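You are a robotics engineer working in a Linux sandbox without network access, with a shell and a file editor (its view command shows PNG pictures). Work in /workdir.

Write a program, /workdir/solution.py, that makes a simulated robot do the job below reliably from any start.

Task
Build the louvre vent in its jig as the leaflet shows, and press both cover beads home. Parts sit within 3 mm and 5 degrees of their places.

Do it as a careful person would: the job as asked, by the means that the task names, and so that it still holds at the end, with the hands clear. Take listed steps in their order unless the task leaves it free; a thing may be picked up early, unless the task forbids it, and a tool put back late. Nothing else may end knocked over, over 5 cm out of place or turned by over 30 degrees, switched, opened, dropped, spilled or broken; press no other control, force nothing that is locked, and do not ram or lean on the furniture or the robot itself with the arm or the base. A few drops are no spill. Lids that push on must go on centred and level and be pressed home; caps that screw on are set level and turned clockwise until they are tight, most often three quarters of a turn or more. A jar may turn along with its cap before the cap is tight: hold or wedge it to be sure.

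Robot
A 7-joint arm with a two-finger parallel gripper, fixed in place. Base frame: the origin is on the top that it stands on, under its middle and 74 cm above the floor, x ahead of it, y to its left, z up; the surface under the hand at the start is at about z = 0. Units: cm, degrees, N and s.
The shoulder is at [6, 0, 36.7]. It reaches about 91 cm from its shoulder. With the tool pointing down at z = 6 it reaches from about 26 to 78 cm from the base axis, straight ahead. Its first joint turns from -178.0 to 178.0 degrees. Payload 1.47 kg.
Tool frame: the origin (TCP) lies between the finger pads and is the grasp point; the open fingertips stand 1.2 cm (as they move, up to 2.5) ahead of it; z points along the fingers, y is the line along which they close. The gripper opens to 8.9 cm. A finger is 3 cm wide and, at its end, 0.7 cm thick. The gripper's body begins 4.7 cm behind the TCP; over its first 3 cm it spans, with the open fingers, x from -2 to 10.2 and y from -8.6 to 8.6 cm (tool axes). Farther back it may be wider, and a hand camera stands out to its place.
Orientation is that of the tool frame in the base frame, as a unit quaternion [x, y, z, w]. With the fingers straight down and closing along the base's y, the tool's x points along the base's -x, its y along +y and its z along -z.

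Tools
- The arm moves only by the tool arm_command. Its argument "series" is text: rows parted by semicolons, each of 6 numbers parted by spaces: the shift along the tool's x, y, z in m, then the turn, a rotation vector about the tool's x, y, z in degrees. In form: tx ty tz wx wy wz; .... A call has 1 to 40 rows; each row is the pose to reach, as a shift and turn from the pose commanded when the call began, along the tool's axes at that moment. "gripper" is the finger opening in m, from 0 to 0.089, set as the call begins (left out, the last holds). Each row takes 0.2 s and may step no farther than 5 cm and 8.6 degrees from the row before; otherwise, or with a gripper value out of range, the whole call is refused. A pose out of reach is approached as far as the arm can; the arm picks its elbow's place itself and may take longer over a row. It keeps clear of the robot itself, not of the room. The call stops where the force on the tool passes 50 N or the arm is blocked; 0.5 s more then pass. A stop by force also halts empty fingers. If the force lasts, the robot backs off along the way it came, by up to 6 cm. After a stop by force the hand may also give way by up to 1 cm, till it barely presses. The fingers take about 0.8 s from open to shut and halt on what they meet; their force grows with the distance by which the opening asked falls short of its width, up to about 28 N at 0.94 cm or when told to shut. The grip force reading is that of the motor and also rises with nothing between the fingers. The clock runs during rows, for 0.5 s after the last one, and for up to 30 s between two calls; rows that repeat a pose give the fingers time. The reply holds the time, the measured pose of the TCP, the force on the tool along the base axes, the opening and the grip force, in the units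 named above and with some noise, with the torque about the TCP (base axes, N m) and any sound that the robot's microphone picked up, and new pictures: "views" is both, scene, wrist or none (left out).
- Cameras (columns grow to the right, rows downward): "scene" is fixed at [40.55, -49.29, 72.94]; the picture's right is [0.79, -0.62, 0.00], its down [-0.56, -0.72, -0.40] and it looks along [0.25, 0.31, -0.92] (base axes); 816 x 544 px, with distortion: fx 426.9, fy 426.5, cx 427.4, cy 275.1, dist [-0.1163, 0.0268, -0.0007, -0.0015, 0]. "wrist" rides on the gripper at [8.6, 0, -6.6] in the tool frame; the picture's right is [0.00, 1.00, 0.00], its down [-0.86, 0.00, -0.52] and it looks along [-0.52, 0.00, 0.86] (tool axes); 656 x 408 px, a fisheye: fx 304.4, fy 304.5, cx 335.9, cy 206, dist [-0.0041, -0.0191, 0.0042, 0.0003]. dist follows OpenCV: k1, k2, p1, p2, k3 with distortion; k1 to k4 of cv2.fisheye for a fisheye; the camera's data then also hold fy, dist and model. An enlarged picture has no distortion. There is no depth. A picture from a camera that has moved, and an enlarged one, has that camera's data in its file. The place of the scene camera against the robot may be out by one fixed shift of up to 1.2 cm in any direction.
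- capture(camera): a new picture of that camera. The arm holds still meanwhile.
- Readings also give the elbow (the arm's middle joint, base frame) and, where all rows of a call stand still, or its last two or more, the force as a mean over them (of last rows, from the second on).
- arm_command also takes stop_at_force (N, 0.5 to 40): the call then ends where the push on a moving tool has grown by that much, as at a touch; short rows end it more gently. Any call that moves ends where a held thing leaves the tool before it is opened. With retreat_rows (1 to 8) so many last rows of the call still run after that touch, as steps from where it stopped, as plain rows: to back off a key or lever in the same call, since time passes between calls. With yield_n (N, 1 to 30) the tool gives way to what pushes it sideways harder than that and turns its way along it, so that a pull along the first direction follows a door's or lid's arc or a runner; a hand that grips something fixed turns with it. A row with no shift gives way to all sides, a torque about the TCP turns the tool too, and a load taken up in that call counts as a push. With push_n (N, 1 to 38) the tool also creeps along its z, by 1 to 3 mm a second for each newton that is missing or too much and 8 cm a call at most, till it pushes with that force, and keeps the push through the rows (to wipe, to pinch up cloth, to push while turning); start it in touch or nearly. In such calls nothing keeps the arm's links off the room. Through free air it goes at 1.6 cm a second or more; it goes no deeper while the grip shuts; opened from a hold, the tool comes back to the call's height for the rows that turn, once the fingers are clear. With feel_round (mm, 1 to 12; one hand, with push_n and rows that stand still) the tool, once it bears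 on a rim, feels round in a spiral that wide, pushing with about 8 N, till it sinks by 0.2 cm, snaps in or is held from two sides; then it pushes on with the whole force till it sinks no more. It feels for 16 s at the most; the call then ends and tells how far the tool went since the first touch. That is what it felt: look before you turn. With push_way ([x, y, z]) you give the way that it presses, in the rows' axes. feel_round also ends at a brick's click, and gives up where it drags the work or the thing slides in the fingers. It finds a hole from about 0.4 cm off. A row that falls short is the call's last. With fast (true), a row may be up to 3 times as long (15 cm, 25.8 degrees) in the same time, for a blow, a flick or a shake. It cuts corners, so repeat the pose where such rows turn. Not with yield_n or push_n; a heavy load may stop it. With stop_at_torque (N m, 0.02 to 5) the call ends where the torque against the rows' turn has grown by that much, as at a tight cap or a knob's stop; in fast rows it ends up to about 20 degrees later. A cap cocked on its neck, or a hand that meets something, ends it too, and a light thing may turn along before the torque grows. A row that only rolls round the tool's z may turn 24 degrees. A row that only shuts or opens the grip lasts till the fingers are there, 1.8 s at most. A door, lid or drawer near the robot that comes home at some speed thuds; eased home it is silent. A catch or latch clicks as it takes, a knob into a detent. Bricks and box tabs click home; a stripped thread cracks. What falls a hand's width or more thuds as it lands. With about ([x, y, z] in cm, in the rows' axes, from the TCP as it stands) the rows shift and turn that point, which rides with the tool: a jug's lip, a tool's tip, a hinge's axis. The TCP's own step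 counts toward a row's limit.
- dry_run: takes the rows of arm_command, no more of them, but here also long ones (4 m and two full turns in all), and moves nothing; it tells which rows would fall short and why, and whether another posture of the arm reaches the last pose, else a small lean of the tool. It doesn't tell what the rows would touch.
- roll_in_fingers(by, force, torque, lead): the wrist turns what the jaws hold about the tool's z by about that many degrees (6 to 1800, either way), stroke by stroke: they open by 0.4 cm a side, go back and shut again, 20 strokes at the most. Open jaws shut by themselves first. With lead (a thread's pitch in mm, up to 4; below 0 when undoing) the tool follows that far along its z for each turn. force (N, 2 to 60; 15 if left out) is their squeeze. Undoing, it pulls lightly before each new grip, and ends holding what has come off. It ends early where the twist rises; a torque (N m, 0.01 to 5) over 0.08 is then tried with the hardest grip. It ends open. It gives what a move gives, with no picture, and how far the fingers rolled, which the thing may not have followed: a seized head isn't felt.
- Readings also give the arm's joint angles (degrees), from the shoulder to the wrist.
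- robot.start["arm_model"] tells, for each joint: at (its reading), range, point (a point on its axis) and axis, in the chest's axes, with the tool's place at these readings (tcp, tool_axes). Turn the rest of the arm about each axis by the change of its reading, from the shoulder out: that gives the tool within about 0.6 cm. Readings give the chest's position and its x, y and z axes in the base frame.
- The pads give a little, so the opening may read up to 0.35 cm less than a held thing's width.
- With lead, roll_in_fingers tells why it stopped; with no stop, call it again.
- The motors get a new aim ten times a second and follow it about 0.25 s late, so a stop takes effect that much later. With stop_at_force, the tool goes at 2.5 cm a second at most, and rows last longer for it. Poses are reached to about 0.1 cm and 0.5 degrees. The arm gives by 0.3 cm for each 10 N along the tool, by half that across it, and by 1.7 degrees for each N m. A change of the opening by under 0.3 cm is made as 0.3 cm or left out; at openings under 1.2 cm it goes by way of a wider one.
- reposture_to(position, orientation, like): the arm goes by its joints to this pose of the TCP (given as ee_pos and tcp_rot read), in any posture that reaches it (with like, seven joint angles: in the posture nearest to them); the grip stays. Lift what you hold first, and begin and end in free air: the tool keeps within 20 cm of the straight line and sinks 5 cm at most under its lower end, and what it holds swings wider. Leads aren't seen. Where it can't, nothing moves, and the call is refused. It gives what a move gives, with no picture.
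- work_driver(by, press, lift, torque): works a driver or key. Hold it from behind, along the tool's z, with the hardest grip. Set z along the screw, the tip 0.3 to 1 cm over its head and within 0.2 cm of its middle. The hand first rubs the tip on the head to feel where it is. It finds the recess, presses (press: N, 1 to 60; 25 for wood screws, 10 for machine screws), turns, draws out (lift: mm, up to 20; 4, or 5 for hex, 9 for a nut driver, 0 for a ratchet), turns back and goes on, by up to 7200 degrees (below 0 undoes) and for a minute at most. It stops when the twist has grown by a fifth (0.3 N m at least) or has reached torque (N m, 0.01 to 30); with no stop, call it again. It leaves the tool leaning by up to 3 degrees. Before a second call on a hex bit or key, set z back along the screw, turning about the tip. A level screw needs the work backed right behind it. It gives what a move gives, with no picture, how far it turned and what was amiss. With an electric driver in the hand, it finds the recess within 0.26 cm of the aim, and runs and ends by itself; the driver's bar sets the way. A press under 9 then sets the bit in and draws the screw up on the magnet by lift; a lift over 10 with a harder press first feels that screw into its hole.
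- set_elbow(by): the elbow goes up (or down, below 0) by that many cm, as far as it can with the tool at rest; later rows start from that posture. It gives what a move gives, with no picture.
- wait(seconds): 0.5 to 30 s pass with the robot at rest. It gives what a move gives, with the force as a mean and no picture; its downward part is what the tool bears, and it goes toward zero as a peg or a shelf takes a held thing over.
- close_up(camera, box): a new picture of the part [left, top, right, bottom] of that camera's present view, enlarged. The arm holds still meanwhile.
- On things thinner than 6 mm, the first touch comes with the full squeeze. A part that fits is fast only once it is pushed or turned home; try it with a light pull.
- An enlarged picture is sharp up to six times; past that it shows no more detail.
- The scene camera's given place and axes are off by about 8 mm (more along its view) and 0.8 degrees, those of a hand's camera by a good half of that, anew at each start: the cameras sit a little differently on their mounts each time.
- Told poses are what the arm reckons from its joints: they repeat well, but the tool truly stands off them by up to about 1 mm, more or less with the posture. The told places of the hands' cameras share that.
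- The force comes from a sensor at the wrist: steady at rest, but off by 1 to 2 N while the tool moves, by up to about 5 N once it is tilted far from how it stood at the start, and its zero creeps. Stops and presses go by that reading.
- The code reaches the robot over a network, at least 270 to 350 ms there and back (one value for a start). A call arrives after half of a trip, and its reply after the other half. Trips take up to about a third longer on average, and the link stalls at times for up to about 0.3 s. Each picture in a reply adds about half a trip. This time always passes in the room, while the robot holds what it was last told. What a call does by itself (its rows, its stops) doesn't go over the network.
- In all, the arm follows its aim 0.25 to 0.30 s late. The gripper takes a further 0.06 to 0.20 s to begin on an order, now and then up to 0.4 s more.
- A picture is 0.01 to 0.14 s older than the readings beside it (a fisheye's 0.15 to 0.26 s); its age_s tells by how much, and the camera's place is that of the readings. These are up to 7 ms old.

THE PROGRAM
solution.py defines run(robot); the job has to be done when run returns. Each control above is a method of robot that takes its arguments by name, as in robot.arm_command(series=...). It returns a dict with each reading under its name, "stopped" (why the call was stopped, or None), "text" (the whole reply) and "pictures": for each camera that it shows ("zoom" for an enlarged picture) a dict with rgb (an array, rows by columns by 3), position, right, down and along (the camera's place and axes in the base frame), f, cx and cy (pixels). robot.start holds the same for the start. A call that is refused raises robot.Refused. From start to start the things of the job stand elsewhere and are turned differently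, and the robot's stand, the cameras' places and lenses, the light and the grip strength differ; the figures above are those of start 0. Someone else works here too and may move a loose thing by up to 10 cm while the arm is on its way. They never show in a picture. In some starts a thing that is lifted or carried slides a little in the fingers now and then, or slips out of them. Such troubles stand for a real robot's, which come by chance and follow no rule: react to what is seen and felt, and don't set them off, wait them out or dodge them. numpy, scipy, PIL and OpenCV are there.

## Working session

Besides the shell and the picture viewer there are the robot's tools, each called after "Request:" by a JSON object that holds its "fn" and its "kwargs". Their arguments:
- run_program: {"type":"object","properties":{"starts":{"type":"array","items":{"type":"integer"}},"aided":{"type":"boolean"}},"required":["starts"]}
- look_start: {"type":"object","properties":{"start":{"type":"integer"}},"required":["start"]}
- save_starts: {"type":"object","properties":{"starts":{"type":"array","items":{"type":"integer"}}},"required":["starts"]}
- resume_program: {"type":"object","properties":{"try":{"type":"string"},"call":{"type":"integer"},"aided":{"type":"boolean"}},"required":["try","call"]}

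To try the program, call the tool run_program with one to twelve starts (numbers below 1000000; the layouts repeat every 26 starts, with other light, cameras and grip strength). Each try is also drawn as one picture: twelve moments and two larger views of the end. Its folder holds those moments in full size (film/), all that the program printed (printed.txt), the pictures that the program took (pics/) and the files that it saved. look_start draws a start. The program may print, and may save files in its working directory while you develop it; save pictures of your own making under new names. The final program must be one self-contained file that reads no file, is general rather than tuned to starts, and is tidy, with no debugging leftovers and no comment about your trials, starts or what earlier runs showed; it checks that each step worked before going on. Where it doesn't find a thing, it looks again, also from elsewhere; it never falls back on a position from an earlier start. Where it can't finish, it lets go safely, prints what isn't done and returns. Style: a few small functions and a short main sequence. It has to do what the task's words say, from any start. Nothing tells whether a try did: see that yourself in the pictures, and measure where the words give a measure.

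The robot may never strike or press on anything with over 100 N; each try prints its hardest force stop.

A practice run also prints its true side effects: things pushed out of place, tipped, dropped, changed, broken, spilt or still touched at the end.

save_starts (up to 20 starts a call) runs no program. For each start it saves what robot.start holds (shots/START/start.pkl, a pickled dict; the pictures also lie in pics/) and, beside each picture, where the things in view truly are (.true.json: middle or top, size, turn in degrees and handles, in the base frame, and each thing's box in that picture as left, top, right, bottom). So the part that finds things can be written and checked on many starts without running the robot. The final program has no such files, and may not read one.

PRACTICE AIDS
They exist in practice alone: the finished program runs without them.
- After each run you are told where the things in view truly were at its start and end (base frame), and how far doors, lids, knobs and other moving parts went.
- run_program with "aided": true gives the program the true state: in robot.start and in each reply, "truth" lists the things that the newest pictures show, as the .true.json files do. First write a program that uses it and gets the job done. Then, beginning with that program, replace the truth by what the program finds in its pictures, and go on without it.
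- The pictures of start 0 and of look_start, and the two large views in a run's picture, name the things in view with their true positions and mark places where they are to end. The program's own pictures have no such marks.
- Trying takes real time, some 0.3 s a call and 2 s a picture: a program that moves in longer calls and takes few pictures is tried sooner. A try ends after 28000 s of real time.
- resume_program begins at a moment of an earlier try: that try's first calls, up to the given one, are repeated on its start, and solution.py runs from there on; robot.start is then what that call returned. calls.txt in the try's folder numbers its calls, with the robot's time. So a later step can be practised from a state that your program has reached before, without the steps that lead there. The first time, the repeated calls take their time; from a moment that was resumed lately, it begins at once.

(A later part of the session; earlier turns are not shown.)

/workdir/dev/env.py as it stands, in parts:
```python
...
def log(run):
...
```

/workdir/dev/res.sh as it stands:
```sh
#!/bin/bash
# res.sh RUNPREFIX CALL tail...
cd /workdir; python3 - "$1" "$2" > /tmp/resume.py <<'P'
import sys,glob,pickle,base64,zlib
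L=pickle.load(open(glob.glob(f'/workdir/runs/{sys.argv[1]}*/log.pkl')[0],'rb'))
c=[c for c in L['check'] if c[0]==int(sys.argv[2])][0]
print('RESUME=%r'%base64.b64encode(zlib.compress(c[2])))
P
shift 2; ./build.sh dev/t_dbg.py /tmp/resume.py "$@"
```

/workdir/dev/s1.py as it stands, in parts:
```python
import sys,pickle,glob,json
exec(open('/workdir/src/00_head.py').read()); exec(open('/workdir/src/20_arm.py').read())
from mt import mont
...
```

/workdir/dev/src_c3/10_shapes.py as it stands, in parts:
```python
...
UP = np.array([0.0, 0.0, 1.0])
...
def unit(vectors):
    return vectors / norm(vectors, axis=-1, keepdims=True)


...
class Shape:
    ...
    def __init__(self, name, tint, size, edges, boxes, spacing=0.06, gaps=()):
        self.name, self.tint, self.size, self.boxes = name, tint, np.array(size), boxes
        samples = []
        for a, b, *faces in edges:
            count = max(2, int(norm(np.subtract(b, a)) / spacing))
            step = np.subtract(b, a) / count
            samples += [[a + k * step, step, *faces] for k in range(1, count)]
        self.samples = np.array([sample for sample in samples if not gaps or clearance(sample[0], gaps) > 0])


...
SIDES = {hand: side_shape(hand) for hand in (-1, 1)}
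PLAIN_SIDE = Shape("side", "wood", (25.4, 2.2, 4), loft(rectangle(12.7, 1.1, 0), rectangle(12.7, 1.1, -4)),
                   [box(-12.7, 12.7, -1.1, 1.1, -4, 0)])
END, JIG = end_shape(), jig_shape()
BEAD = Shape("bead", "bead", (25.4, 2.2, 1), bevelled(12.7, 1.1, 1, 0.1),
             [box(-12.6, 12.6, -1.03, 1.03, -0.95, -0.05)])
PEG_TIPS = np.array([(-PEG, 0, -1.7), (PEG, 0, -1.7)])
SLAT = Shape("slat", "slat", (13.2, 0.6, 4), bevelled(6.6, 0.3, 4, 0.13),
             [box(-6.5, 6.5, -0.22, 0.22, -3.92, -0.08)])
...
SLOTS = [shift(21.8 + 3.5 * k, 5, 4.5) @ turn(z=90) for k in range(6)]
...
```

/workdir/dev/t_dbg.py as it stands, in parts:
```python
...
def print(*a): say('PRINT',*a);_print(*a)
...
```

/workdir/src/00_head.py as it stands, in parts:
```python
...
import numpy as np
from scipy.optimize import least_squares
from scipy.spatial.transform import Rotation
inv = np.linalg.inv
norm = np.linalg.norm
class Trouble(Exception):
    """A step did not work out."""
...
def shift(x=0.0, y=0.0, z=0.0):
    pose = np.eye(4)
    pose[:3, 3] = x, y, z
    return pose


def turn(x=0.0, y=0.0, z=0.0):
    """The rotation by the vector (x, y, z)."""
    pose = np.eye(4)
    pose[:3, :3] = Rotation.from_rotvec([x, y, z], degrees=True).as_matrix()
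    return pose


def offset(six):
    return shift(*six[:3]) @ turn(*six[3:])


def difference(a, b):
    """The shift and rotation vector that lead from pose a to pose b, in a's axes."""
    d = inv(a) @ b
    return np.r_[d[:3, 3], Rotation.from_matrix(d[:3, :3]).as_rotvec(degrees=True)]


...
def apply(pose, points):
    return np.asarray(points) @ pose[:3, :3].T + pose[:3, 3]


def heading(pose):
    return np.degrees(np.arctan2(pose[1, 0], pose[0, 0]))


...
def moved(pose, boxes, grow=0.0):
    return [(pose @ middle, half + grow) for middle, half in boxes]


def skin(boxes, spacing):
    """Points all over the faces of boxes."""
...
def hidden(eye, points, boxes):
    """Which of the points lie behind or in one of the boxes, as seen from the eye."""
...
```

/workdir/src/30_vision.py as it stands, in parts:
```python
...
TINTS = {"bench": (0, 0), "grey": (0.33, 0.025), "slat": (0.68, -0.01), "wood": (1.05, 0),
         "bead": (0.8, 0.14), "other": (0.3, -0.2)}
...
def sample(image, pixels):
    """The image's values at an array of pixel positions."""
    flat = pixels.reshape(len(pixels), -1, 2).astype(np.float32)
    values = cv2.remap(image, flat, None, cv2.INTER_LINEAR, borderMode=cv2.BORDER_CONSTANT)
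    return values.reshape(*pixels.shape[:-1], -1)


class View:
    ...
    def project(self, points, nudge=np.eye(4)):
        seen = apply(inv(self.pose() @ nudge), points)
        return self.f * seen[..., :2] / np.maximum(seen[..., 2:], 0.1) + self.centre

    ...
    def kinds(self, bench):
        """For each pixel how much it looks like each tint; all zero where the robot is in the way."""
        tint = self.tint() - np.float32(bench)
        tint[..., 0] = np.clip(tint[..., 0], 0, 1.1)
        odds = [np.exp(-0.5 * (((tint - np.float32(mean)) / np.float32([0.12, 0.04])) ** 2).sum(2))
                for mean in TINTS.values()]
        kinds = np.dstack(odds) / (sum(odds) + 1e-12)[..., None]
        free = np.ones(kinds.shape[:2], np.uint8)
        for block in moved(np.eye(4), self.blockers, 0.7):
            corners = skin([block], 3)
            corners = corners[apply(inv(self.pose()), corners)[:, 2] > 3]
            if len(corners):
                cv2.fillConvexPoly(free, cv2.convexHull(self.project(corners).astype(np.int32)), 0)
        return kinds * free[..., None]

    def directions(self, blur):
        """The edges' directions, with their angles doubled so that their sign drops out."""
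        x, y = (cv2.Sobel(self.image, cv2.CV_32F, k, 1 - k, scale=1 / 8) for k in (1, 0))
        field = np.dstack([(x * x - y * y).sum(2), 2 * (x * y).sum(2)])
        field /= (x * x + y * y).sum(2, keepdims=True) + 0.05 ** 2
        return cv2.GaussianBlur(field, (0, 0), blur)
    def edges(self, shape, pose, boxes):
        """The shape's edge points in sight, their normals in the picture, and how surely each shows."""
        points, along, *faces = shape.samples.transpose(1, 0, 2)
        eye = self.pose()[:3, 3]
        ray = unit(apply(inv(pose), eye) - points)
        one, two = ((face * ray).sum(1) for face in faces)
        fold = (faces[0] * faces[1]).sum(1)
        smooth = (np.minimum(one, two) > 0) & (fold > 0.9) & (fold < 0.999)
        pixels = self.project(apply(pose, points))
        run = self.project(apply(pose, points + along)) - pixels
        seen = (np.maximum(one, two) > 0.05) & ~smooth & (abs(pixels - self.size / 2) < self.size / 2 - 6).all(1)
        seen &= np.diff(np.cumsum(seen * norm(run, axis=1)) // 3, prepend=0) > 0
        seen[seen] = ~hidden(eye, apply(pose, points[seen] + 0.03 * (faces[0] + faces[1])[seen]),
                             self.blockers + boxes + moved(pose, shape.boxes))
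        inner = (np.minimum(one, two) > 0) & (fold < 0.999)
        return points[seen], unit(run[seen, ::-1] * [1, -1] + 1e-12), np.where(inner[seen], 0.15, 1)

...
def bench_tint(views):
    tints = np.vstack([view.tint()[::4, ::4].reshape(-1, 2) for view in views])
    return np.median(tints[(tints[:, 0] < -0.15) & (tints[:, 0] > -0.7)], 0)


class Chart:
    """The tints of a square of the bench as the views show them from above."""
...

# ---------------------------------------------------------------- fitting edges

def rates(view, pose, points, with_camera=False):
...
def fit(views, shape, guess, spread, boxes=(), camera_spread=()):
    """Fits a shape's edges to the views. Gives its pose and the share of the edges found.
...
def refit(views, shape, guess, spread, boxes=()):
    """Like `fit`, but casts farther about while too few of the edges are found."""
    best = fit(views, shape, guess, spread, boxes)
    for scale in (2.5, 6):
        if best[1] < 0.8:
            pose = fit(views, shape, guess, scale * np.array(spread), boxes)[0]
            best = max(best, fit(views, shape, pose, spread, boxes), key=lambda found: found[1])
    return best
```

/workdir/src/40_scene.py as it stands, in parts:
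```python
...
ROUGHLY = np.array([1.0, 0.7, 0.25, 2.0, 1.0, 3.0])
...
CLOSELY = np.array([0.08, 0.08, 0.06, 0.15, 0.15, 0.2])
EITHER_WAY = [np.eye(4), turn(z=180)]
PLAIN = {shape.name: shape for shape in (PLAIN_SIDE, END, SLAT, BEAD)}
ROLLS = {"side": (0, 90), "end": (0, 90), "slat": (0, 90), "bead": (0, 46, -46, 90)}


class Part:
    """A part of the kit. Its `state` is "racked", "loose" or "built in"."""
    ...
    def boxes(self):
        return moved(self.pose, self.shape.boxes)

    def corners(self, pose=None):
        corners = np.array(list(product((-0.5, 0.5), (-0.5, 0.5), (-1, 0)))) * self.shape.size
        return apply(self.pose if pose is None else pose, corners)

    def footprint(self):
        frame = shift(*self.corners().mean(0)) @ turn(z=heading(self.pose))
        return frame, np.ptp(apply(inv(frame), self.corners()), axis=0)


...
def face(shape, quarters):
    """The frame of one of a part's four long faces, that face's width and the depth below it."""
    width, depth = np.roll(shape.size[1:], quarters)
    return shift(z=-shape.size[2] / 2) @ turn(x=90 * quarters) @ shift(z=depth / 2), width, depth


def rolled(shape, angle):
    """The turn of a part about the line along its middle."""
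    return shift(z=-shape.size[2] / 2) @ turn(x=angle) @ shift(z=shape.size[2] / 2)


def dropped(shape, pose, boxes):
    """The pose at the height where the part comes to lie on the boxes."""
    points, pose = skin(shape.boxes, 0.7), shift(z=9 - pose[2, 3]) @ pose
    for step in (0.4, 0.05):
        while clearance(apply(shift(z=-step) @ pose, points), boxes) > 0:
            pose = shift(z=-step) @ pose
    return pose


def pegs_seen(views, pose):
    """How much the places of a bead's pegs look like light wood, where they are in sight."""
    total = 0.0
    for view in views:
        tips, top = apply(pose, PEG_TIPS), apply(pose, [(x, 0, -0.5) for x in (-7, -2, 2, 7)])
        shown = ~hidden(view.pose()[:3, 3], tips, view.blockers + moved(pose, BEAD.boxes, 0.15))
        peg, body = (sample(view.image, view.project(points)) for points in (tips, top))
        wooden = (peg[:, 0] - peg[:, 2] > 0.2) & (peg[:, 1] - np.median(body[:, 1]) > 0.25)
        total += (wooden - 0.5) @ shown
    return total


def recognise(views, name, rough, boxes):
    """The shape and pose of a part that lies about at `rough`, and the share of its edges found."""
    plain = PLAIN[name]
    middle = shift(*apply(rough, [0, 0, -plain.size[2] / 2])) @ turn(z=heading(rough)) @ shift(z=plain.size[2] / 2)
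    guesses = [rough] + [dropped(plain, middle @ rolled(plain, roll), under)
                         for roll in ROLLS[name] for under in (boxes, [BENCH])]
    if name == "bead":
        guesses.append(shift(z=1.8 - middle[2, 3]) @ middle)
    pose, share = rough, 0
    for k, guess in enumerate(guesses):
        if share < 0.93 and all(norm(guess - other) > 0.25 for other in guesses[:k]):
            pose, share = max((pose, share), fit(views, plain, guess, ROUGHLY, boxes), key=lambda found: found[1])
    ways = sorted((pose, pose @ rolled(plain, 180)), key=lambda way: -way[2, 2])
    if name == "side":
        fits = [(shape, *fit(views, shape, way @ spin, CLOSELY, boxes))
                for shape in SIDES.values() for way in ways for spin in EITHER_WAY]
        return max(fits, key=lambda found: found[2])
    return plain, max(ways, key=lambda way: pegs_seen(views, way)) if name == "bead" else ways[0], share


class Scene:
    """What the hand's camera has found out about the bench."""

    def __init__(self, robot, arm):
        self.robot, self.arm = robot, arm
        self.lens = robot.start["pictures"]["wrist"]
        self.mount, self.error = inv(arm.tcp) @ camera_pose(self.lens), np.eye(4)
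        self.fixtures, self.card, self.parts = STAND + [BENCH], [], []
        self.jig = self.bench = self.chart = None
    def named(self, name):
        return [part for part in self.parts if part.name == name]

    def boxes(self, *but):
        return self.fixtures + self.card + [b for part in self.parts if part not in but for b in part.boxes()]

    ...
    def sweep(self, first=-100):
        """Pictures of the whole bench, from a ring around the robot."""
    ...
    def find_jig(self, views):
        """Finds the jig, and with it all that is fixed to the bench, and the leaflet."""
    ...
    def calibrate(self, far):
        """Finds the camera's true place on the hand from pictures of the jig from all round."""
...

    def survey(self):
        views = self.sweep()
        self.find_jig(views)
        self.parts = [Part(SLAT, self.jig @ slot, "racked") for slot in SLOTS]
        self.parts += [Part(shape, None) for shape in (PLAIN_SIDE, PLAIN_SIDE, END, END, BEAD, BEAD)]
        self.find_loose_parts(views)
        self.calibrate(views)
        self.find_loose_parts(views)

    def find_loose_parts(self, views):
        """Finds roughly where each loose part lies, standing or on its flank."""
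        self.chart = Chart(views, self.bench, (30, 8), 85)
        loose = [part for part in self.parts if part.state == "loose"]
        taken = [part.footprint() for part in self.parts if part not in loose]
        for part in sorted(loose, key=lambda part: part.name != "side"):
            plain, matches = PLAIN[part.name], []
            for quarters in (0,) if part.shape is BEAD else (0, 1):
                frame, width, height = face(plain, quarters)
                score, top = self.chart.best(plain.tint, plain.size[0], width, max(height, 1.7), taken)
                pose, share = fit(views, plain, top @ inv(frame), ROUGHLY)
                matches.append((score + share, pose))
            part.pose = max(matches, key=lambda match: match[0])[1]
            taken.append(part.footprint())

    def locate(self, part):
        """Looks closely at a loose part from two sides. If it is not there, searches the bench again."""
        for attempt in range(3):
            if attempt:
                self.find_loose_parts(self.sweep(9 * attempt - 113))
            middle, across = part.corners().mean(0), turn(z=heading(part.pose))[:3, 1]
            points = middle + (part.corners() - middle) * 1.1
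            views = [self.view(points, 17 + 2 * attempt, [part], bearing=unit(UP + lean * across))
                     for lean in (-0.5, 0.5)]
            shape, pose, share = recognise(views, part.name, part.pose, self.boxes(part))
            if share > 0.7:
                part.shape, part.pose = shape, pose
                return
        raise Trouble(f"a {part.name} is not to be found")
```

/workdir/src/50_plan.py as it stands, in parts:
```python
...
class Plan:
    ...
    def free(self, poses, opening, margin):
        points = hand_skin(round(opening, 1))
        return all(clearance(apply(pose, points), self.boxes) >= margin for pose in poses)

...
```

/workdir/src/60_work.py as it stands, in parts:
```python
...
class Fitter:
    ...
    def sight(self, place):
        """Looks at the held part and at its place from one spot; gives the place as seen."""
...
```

View /workdir/pics/m.png

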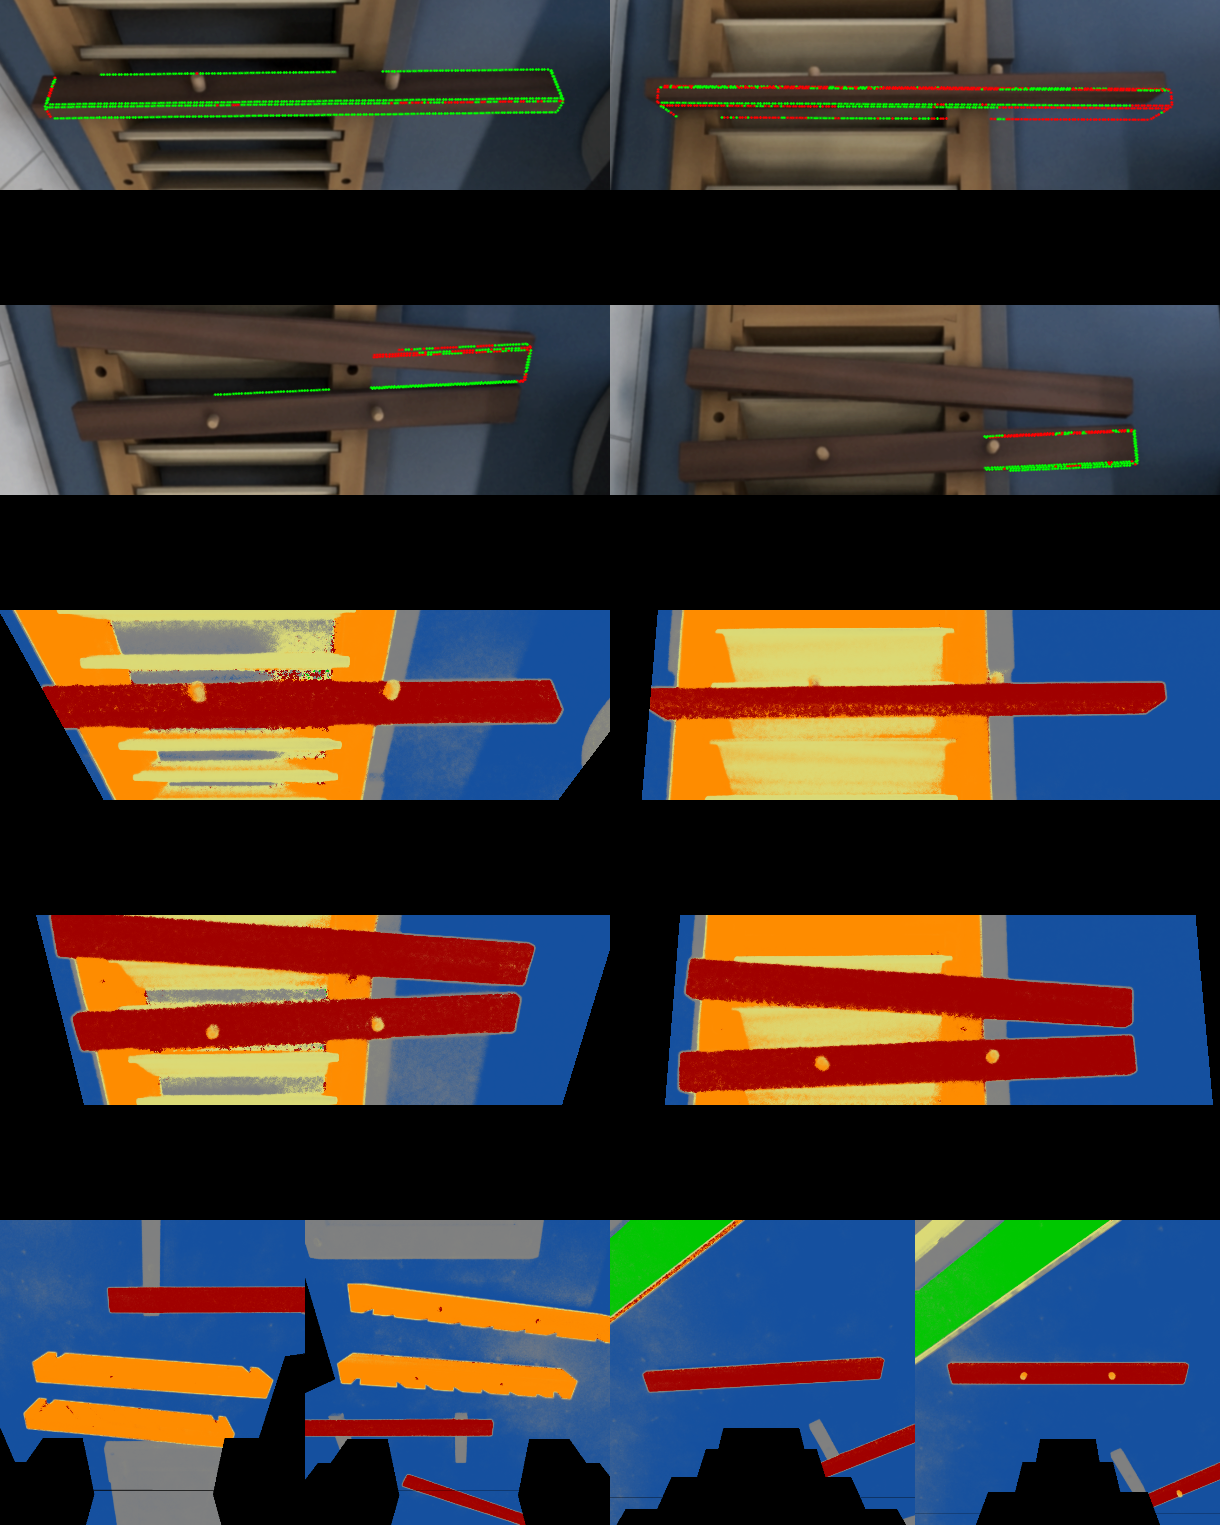

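```bash
cd /workdir && python3 - <<'EOF'
p='/workdir/src/00_head.py';s=open(p).read()
s=s.replace("import least_squares","import least_squares, minimize")
open(p,'w').write(s)

p='/workdir/src/10_shapes.py';s=open(p).read()
s=s.replace('''        self.samples = np.array([sample for''','''        self.corners = np.array(list(product((-0.5, 0.5), (-0.5, 0.5), (-1, 0)))) * self.size
        self.samples = np.array([sample for''')
open(p,'w').write(s)

p='/workdir/src/30_vision.py';s=open(p).read()
s=s.replace('''        smooth = (np.minimum(one, two) > 0) & (fold > 0.9) & (fold < 0.999)
''','''        end_grain = np.minimum(abs(faces[0][:, 0]), abs(faces[1][:, 0])) > 0.6
        smooth = (np.minimum(one, two) > 0) & ((fold > 0.9) | end_grain) & (fold < 0.999)
''')
s=s.replace('''        for block in moved(np.eye(4), self.blockers, 0.7):
            corners = skin([block], 3)
            corners = corners[apply(inv(self.pose()), corners)[:, 2] > 3]
            if len(corners):
                cv2.fillConvexPoly(free, cv2.convexHull(self.project(corners).astype(np.int32)), 0)
        return kinds * free[..., None]
''','''        for block in moved(np.eye(4), self.blockers, 0.7):
            self.paint(free, skin([block], 3), 0)
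        return kinds * free[..., None]

    def paint(self, canvas, points, value):
        """Fills the outline of the points on a canvas that spans the picture."""
        points = points[apply(inv(self.pose()), points)[:, 2] > 3]
        if len(points):
            pixels = 8 * self.project(points) * len(canvas) / self.size[1]
            cv2.fillConvexPoly(canvas, cv2.convexHull(pixels.astype(np.int32)), value, shift=3)
        return canvas
''')
s=s.replace('''# ---------------------------------------------------------------- fitting edges
''','''def likeness(view, bench, tint, known):
    """A small picture that is 1 where the view shows the tint, outside the known outlines, else below 0."""
    kinds = dict(zip(TINTS, cv2.split(view.kinds(bench))))
    for corners in known:
        view.paint(kinds[tint], corners, 0)
    field = 1.4 * kinds[tint] - 0.6 * kinds["bench"] - 0.4 * (sum(kinds.values()) > 0.5)
    return cv2.resize(np.float32(field), None, fx=0.5, fy=0.5, interpolation=cv2.INTER_AREA)


def match_outline(views, fields, shape, guess):
    """The pose near the guess in which the shape's outline covers most of the fields, and that sum."""
    middle = shift(z=-shape.size[2] / 2)

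    def loss(x):
        corners = apply(guess @ middle @ offset(x) @ inv(middle), shape.corners)
        return -sum(field.ravel() @ view.paint(np.zeros_like(field), corners, 1).ravel()
                    for view, field in zip(views, fields))

    x = np.zeros(6)
    for scale in (1, 0.4):
        simplex = x + scale * np.vstack([np.zeros(6), np.diag([1.5, 1, 1, 15, 3, 4])])
        x = minimize(loss, x, method="Nelder-Mead", options=dict(initial_simplex=simplex, maxfev=200)).x
    return guess @ middle @ offset(x) @ inv(middle), -loss(x)


# ---------------------------------------------------------------- fitting edges
''')
s=s.replace('''            best = max(best, fit(views, shape, pose, spread, boxes), key=lambda found: found[1])
''','''            other = fit(views, shape, pose, spread, boxes)
            best = other if other[1] > best[1] + 0.04 else best
''')
open(p,'w').write(s)

p='/workdir/src/40_scene.py';s=open(p).read()
s=s.replace('''        corners = np.array(list(product((-0.5, 0.5), (-0.5, 0.5), (-1, 0)))) * self.shape.size
        return apply(self.pose if pose is None else pose, corners)
''','''        return apply(self.pose if pose is None else pose, self.shape.corners)
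''')
s=s.replace('''ROLLS = {"side": (0, 90), "end": (0, 90), "slat": (0, 90), "bead": (0, 46, -46, 90)}
''','')
a=s.index('def dropped(');b=s.index('class Scene')
s=s[:a]+'''def pegs_seen(views, pose):
    """How much the places of a bead's pegs look like light wood, where they are in sight."""
    total = 0.0
    for view in views:
        tips, top = apply(pose, PEG_TIPS), apply(pose, [(x, 0, -0.5) for x in (-7, -2, 2, 7)])
        shown = ~hidden(view.pose()[:3, 3], tips, view.blockers + moved(pose, BEAD.boxes, 0.15))
        peg, body = (sample(view.image, view.project(points)) for points in (tips, top))
        wooden = (peg[:, 0] - peg[:, 2] > 0.2) & (peg[:, 1] - np.median(body[:, 1]) > 0.25)
        total += (wooden - 0.5) @ shown
    return total


def recognise(views, fields, part, boxes):
    """The shape and pose of a part that lies about where it is thought to, and the share of its edges found."""
    plain = PLAIN[part.name]
    outlines = [match_outline(views, fields, plain, part.pose @ rolled(plain, roll)) for roll in (0, 45, 90, -45)]
    most = max(cover for _, cover in outlines)
    if most <= 0:
        return part.shape, part.pose, 0
    fits = [fit(views, plain, pose, [0.25, 0.12, 0.12, 3, 0.4, 0.4], boxes)
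            for pose, cover in outlines if cover > 0.9 * most]
    pose, share = max(fits, key=lambda found: found[1])
    ways = sorted((pose, pose @ rolled(plain, 180)), key=lambda way: -way[2, 2])
    if part.name == "side":
        fits = [(shape, *fit(views, shape, way @ spin, CLOSELY, boxes))
                for shape in SIDES.values() for way in ways for spin in EITHER_WAY]
        return max(fits, key=lambda found: found[2])
    return plain, max(ways, key=lambda way: pegs_seen(views, way)) if plain is BEAD else ways[0], share


'''+s[b:]
a=s.index('    def survey(self')
s=s[:a]+'''    def survey(self):
        """Finds the jig and all the parts."""
        views = self.sweep()
        self.find_jig(views)
        self.parts = [Part(shape, None) for shape in (PLAIN_SIDE, PLAIN_SIDE, END, END, BEAD, BEAD)]
        self.parts += [Part(SLAT, self.jig @ slot, "racked") for slot in SLOTS]
        self.find_loose_parts(views)
        self.calibrate(views)
        for slat, slot in zip(self.named("slat"), SLOTS):
            slat.pose = self.jig @ slot
        self.find_loose_parts(views)

    def find_loose_parts(self, views):
        """Finds roughly where each loose part lies: standing or on its flank, on the bench or higher up."""
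        self.chart = Chart(views, self.bench, (30, 8), 85)
        known = [part for part in self.parts if part.state != "loose"]
        for part in [part for part in self.parts if part.state == "loose"]:
            plain, best = PLAIN[part.name], (-np.inf, None)
            taken = [other.footprint() for other in known if other.shape.tint == plain.tint]
            for floor, quarters in product((0, 4.8), (0, 1)):
                frame, width, height = face(plain, quarters)
                if best[0] < 1.1:
                    score, top = self.chart.best(plain.tint, plain.size[0], width, floor + max(height, 1.5), taken)
                    best = max(best, (score, top @ inv(frame)), key=lambda match: match[0])
            part.pose = fit(views, plain, best[1], ROUGHLY)[0]
            known.append(part)

    def locate(self, part):
        """Looks closely at a loose part from two sides. If it is not there, searches the bench again."""
        for attempt in range(3):
            if attempt:
                self.find_loose_parts(self.sweep(9 * attempt - 113))
            middle, across = part.corners().mean(0), turn(z=heading(part.pose))[:3, 1]
            points = middle + (part.corners() - middle) * 1.1
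            views = [self.view(points, 17 + 2 * attempt, [part], bearing=unit(UP + lean * across))
                     for lean in (-0.5, 0.5)]
            known = [other.corners() for other in self.parts if other is not part and other.shape.tint == part.shape.tint]
            fields = [likeness(view, self.bench, part.shape.tint, known) for view in views]
            shape, pose, share = recognise(views, fields, part, self.boxes(part))
            if share > 0.7:
                part.shape, part.pose = shape, pose
                return
        raise Trouble(f"a {part.name} is not to be found")
'''
open(p,'w').write(s)
EOF
cd dev; cat > b4.py <<'EOF'
from env import *
# re-run recognise on logged two-view looks
for run in sys.argv[1:]:
    L=log(run);V=L['views'];bench=bench_tint(V[:9]);seen=set()
    for k,f in enumerate(L['fits']):
        if len(f['views'])==2 and f['views'][1]==f['views'][0]+1 and f['shape'] in PLAIN and tuple(f['views']) not in seen and norm(f['V'][0].told-f['V'][1].told)>1:
            seen.add(tuple(f['views']));t0=time.time();part=Part(PLAIN[f['shape']],f['guess'])
            known=[]
            if f['shape']=='side':
                for m,h in f['boxes']:
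                    if abs(h[0]-12.7)<.01: known.append(skin([(m,h+[0,.3,0])],30))
            fields=[likeness(v,bench,part.shape.tint,known) for v in f['V']]
            sh,p,s=recognise(f['V'],fields,part,f['boxes'])
            print(run,k,f['views'],f['shape'],f"{s:.2f} roll {np.degrees(np.arctan2(p[2,1],p[2,2])):.0f} yaw {heading(p):.1f}",apply(p,sh.corners).mean(0),f'{time.time()-t0:.1f}s',flush=True)
EOF
OMP_NUM_THREADS=1 python3 b4.py 017_start6 > /tmp/a.txt 2>&1 &
cat > b5.py <<'EOF'
from env import *
# re-run in-hand and rack fits of slats
for run in sys.argv[1:]:
    L=log(run);seen=set()
    for k,f in enumerate(L['fits']):
        if f['shape']=='slat' and len(f['views'])==1 and f['views'][0] not in seen and f['spread'][0]!=.12:
            seen.add(f['views'][0]);hand=f['spread'][1]<.1
            p,s=(refit if hand else fit)(f['V'],SLAT,f['guess'],f['spread'],f['boxes'])
            print(run,k,'hand' if hand else 'rack',f"{s:.2f}",difference(f['guess'],p),'in tool',(inv(f['V'][0].tcp)@p)[:3,3] if hand else p[:3,3])
EOF
OMP_NUM_THREADS=1 python3 b5.py 017_start5 017_start6; wait; cat /tmp/a.txt
```

```text
017_start5 51 rack 0.85 [-0.2   0.51  0.    0.    0.05  0.45] in tool [ 40.09 -29.28   4.5 ]
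017_start5 52 hand 0.76 [-0.1  -0.   -0.01 -0.    0.13 -0.  ] in tool [-0.9  -0.    1.37]
017_start5 58 hand 0.77 [-0.01  0.01  0.01  0.   -0.03 -0.01] in tool [-0.87 -0.    1.22]
017_start5 73 rack 0.90 [-0.29  0.5   0.08 -0.01 -0.05  0.47] in tool [ 39.97 -32.78   4.58]
017_start5 74 hand 0.76 [-0.06 -0.01 -0.01  0.    0.03 -0.01] in tool [-0.94 -0.01  1.36]
017_start5 83 rack 0.86 [-0.26  0.5   0.07  0.   -0.08  0.45] in tool [ 39.98 -36.28   4.57]
017_start5 84 hand 0.80 [-0.03 -0.   -0.   -0.   -0.    0.  ] in tool [-0.97 -0.    1.36]
017_start5 89 rack 0.90 [-0.25  0.51  0.07 -0.   -0.07  0.45] in tool [ 39.96 -39.78   4.57]
017_start5 90 hand 0.77 [-0.12 -0.01 -0.01  0.    0.12 -0.01] in tool [-0.88 -0.01  1.37]
017_start5 96 hand 0.78 [-0.02  0.   -0.    0.    0.   -0.01] in tool [-0.88 -0.03  1.25]
017_start5 98 hand 0.82 [-0.02 -0.   -0.04  0.02 -0.45 -0.18] in tool [-0.86 -0.03  1.29]
017_start5 104 hand 0.73 [ 0.59 -0.01  0.02 -0.01 -0.65  0.05] in tool [-1.47 -0.05  1.25]
017_start5 110 hand 0.73 [-0.01  0.   -0.   -0.    0.01  0.  ] in tool [-1.43 -0.04  1.34]
017_start5 116 hand 0.75 [ 0.01  0.01 -0.   -0.   -0.01  0.  ] in tool [-1.43 -0.03  1.34]
017_start5 136 rack 0.84 [-0.24  0.17  0.11 -0.04  0.02 -0.03] in tool [ 39.58 -39.84   4.05]
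017_start5 137 hand 0.78 [-0.21 -0.02  0.45 -0.07  0.03 -0.22] in tool [-0.79 -0.02  0.91]
017_start5 146 rack 0.88 [-0.09  0.51  0.01 -0.    0.03  0.45] in tool [ 40.09 -43.28   4.51]
017_start5 147 hand 0.88 [ 0.08 -0.03  0.02  0.   -0.02 -0.02] in tool [-0.92  0.03  1.34]
017_start5 152 rack 0.84 [-0.21  0.5   0.06  0.   -0.07  0.45] in tool [ 39.94 -46.78   4.56]
017_start5 153 hand 0.85 [ 0.14 -0.02 -0.01  0.   -0.11 -0.  ] in tool [-0.86  0.02  1.36]
017_start6 59 rack 0.94 [ 0.05  0.27  0.08 -0.08 -0.02  0.24] in tool [ 39.99 -24.27   4.58]
017_start6 60 hand 0.88 [-0.08  0.02 -0.02 -0.    0.07 -0.03] in tool [-0.92  0.02  1.37]
017_start6 71 rack 0.97 [ 0.06  0.33  0.09 -0.08 -0.05  0.24] in tool [ 39.99 -27.72   4.59]
017_start6 72 hand 0.83 [-0.07  0.02 -0.01 -0.    0.   -0.03] in tool [-0.93  0.02  1.36]
017_start6 79 rack 0.97 [ 0.07  0.29  0.09 -0.09 -0.03  0.23] in tool [ 39.99 -31.25   4.59]
017_start6 80 hand 0.89 [ 0.06 -0.05 -0.01  0.   -0.01 -0.01] in tool [-0.94  0.05  1.37]
017_start6 85 rack 0.97 [ 0.06  0.28  0.08 -0.06 -0.02  0.21] in tool [ 39.98 -34.76   4.58]
017_start6 86 hand 0.81 [ 0.05 -0.02 -0.02 -0.    0.03 -0.02] in tool [-0.95  0.02  1.37]
017_start6 88 hand 0.81 [ 0.04 -0.01 -0.01  0.    0.06  0.  ] in tool [-0.87  0.04  1.39]
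017_start6 90 hand 0.82 [ 0.08 -0.01 -0.02  0.   -0.01  0.01] in tool [-0.79  0.04  1.41]
017_start6 94 hand 0.80 [ 0.01  0.   -0.01  0.    0.03  0.02] in tool [-0.91  0.05  1.44]
017_start6 103 rack 0.97 [ 0.08  0.28  0.09 -0.08 -0.02  0.24] in tool [ 39.99 -38.26   4.59]
017_start6 104 hand 0.89 [ 0.06 -0.04 -0.01  0.   -0.04 -0.01] in tool [-0.94  0.04  1.37]
017_start6 109 rack 0.97 [ 0.1   0.3   0.09 -0.06 -0.03  0.22] in tool [ 40.   -41.74   4.59]
017_start6 110 hand 0.86 [ 0.12 -0.04 -0.02  0.   -0.07  0.  ] in tool [-0.88  0.04  1.37]
017_start6 0 [14, 15] side 0.97 roll -0 yaw 175.7 [31.84 23.72  1.96] 3.0s
017_start6 22 [21, 22] side 0.97 roll 0 yaw -6.5 [29.02 17.13  2.01] 2.8s
017_start6 38 [26, 27] end 0.98 roll 0 yaw 147.1 [ 12.36 -27.91   1.97] 0.9s
017_start6 47 [34, 35] end 0.90 roll -0 yaw 11.4 [ 16.91 -45.56   1.92] 0.9s
017_start6 115 [65, 66] bead 0.56 roll 27 yaw 153.2 [29.23 47.37  1.69] 1.3s
017_start6 129 [70, 71] bead 0.93 roll 173 yaw 150.0 [31.47 50.53  0.51] 0.9s
017_start6 137 [81, 82] bead 0.88 roll 9 yaw 0.1 [40.07 31.3   1.62] 1.3s
017_start6 139 [84, 85] bead 0.73 roll -172 yaw 3.9 [41.   28.17  0.62] 0.7s
017_start6 150 [95, 96] bead 0.84 roll 14 yaw 150.0 [31.49 50.55  0.56] 1.3s
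017_start6 151 [97, 98] bead 0.87 roll 171 yaw 149.9 [31.46 50.52  0.51] 1.3s
017_start6 153 [100, 101] bead 0.95 roll -90 yaw 0.7 [31.18 -6.95  5.82] 1.3s
017_start6 165 [111, 112] bead 0.83 roll 14 yaw 3.9 [41.   28.1   0.54] 1.2s
017_start6 166 [113, 114] bead 0.71 roll 27 yaw 4.0 [41.02 28.09  0.82] 1.3s
017_start6 168 [116, 117] bead 0.62 roll 90 yaw -0.9 [33.33 -6.97 11.07] 1.5s
017_start6 180 [127, 128] bead 0.27 roll -9 yaw 128.3 [29.37 -2.18 -0.95] 0.6s
017_start6 189 [138, 139] bead 0.60 roll -1 yaw 5.0 [29.88 -5.08  4.81] 0.7s
017_start6 198 [140, 141] bead 0.61 roll -64 yaw -1.2 [22.23 -6.15  3.57] 1.5s
017_start6 209 [151, 152] bead 0.41 roll -8 yaw 158.3 [30.37 -5.86  0.43] 0.5s
017_start6 216 [162, 163] bead 0.50 roll -12 yaw 12.9 [24.97 -5.96  3.2 ] 0.9s
```

```bash
cd /workdir && ls && wc -l src/*.py && cat build.sh res.sh
```

```text
build.sh
dev
pics
runs
shots
solution.py
src
start0
  114 src/00_head.py
  130 src/10_shapes.py
  226 src/20_arm.py
  242 src/30_vision.py
  217 src/40_scene.py
  212 src/50_plan.py
  203 src/60_work.py
   30 src/70_main.py
 1374 total
#!/bin/bash
cd /workdir; cat src/*.py "$@" > solution.py; python3 -c "import ast;ast.parse(open('solution.py').read())"cat: res.sh: No such file or directory
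```

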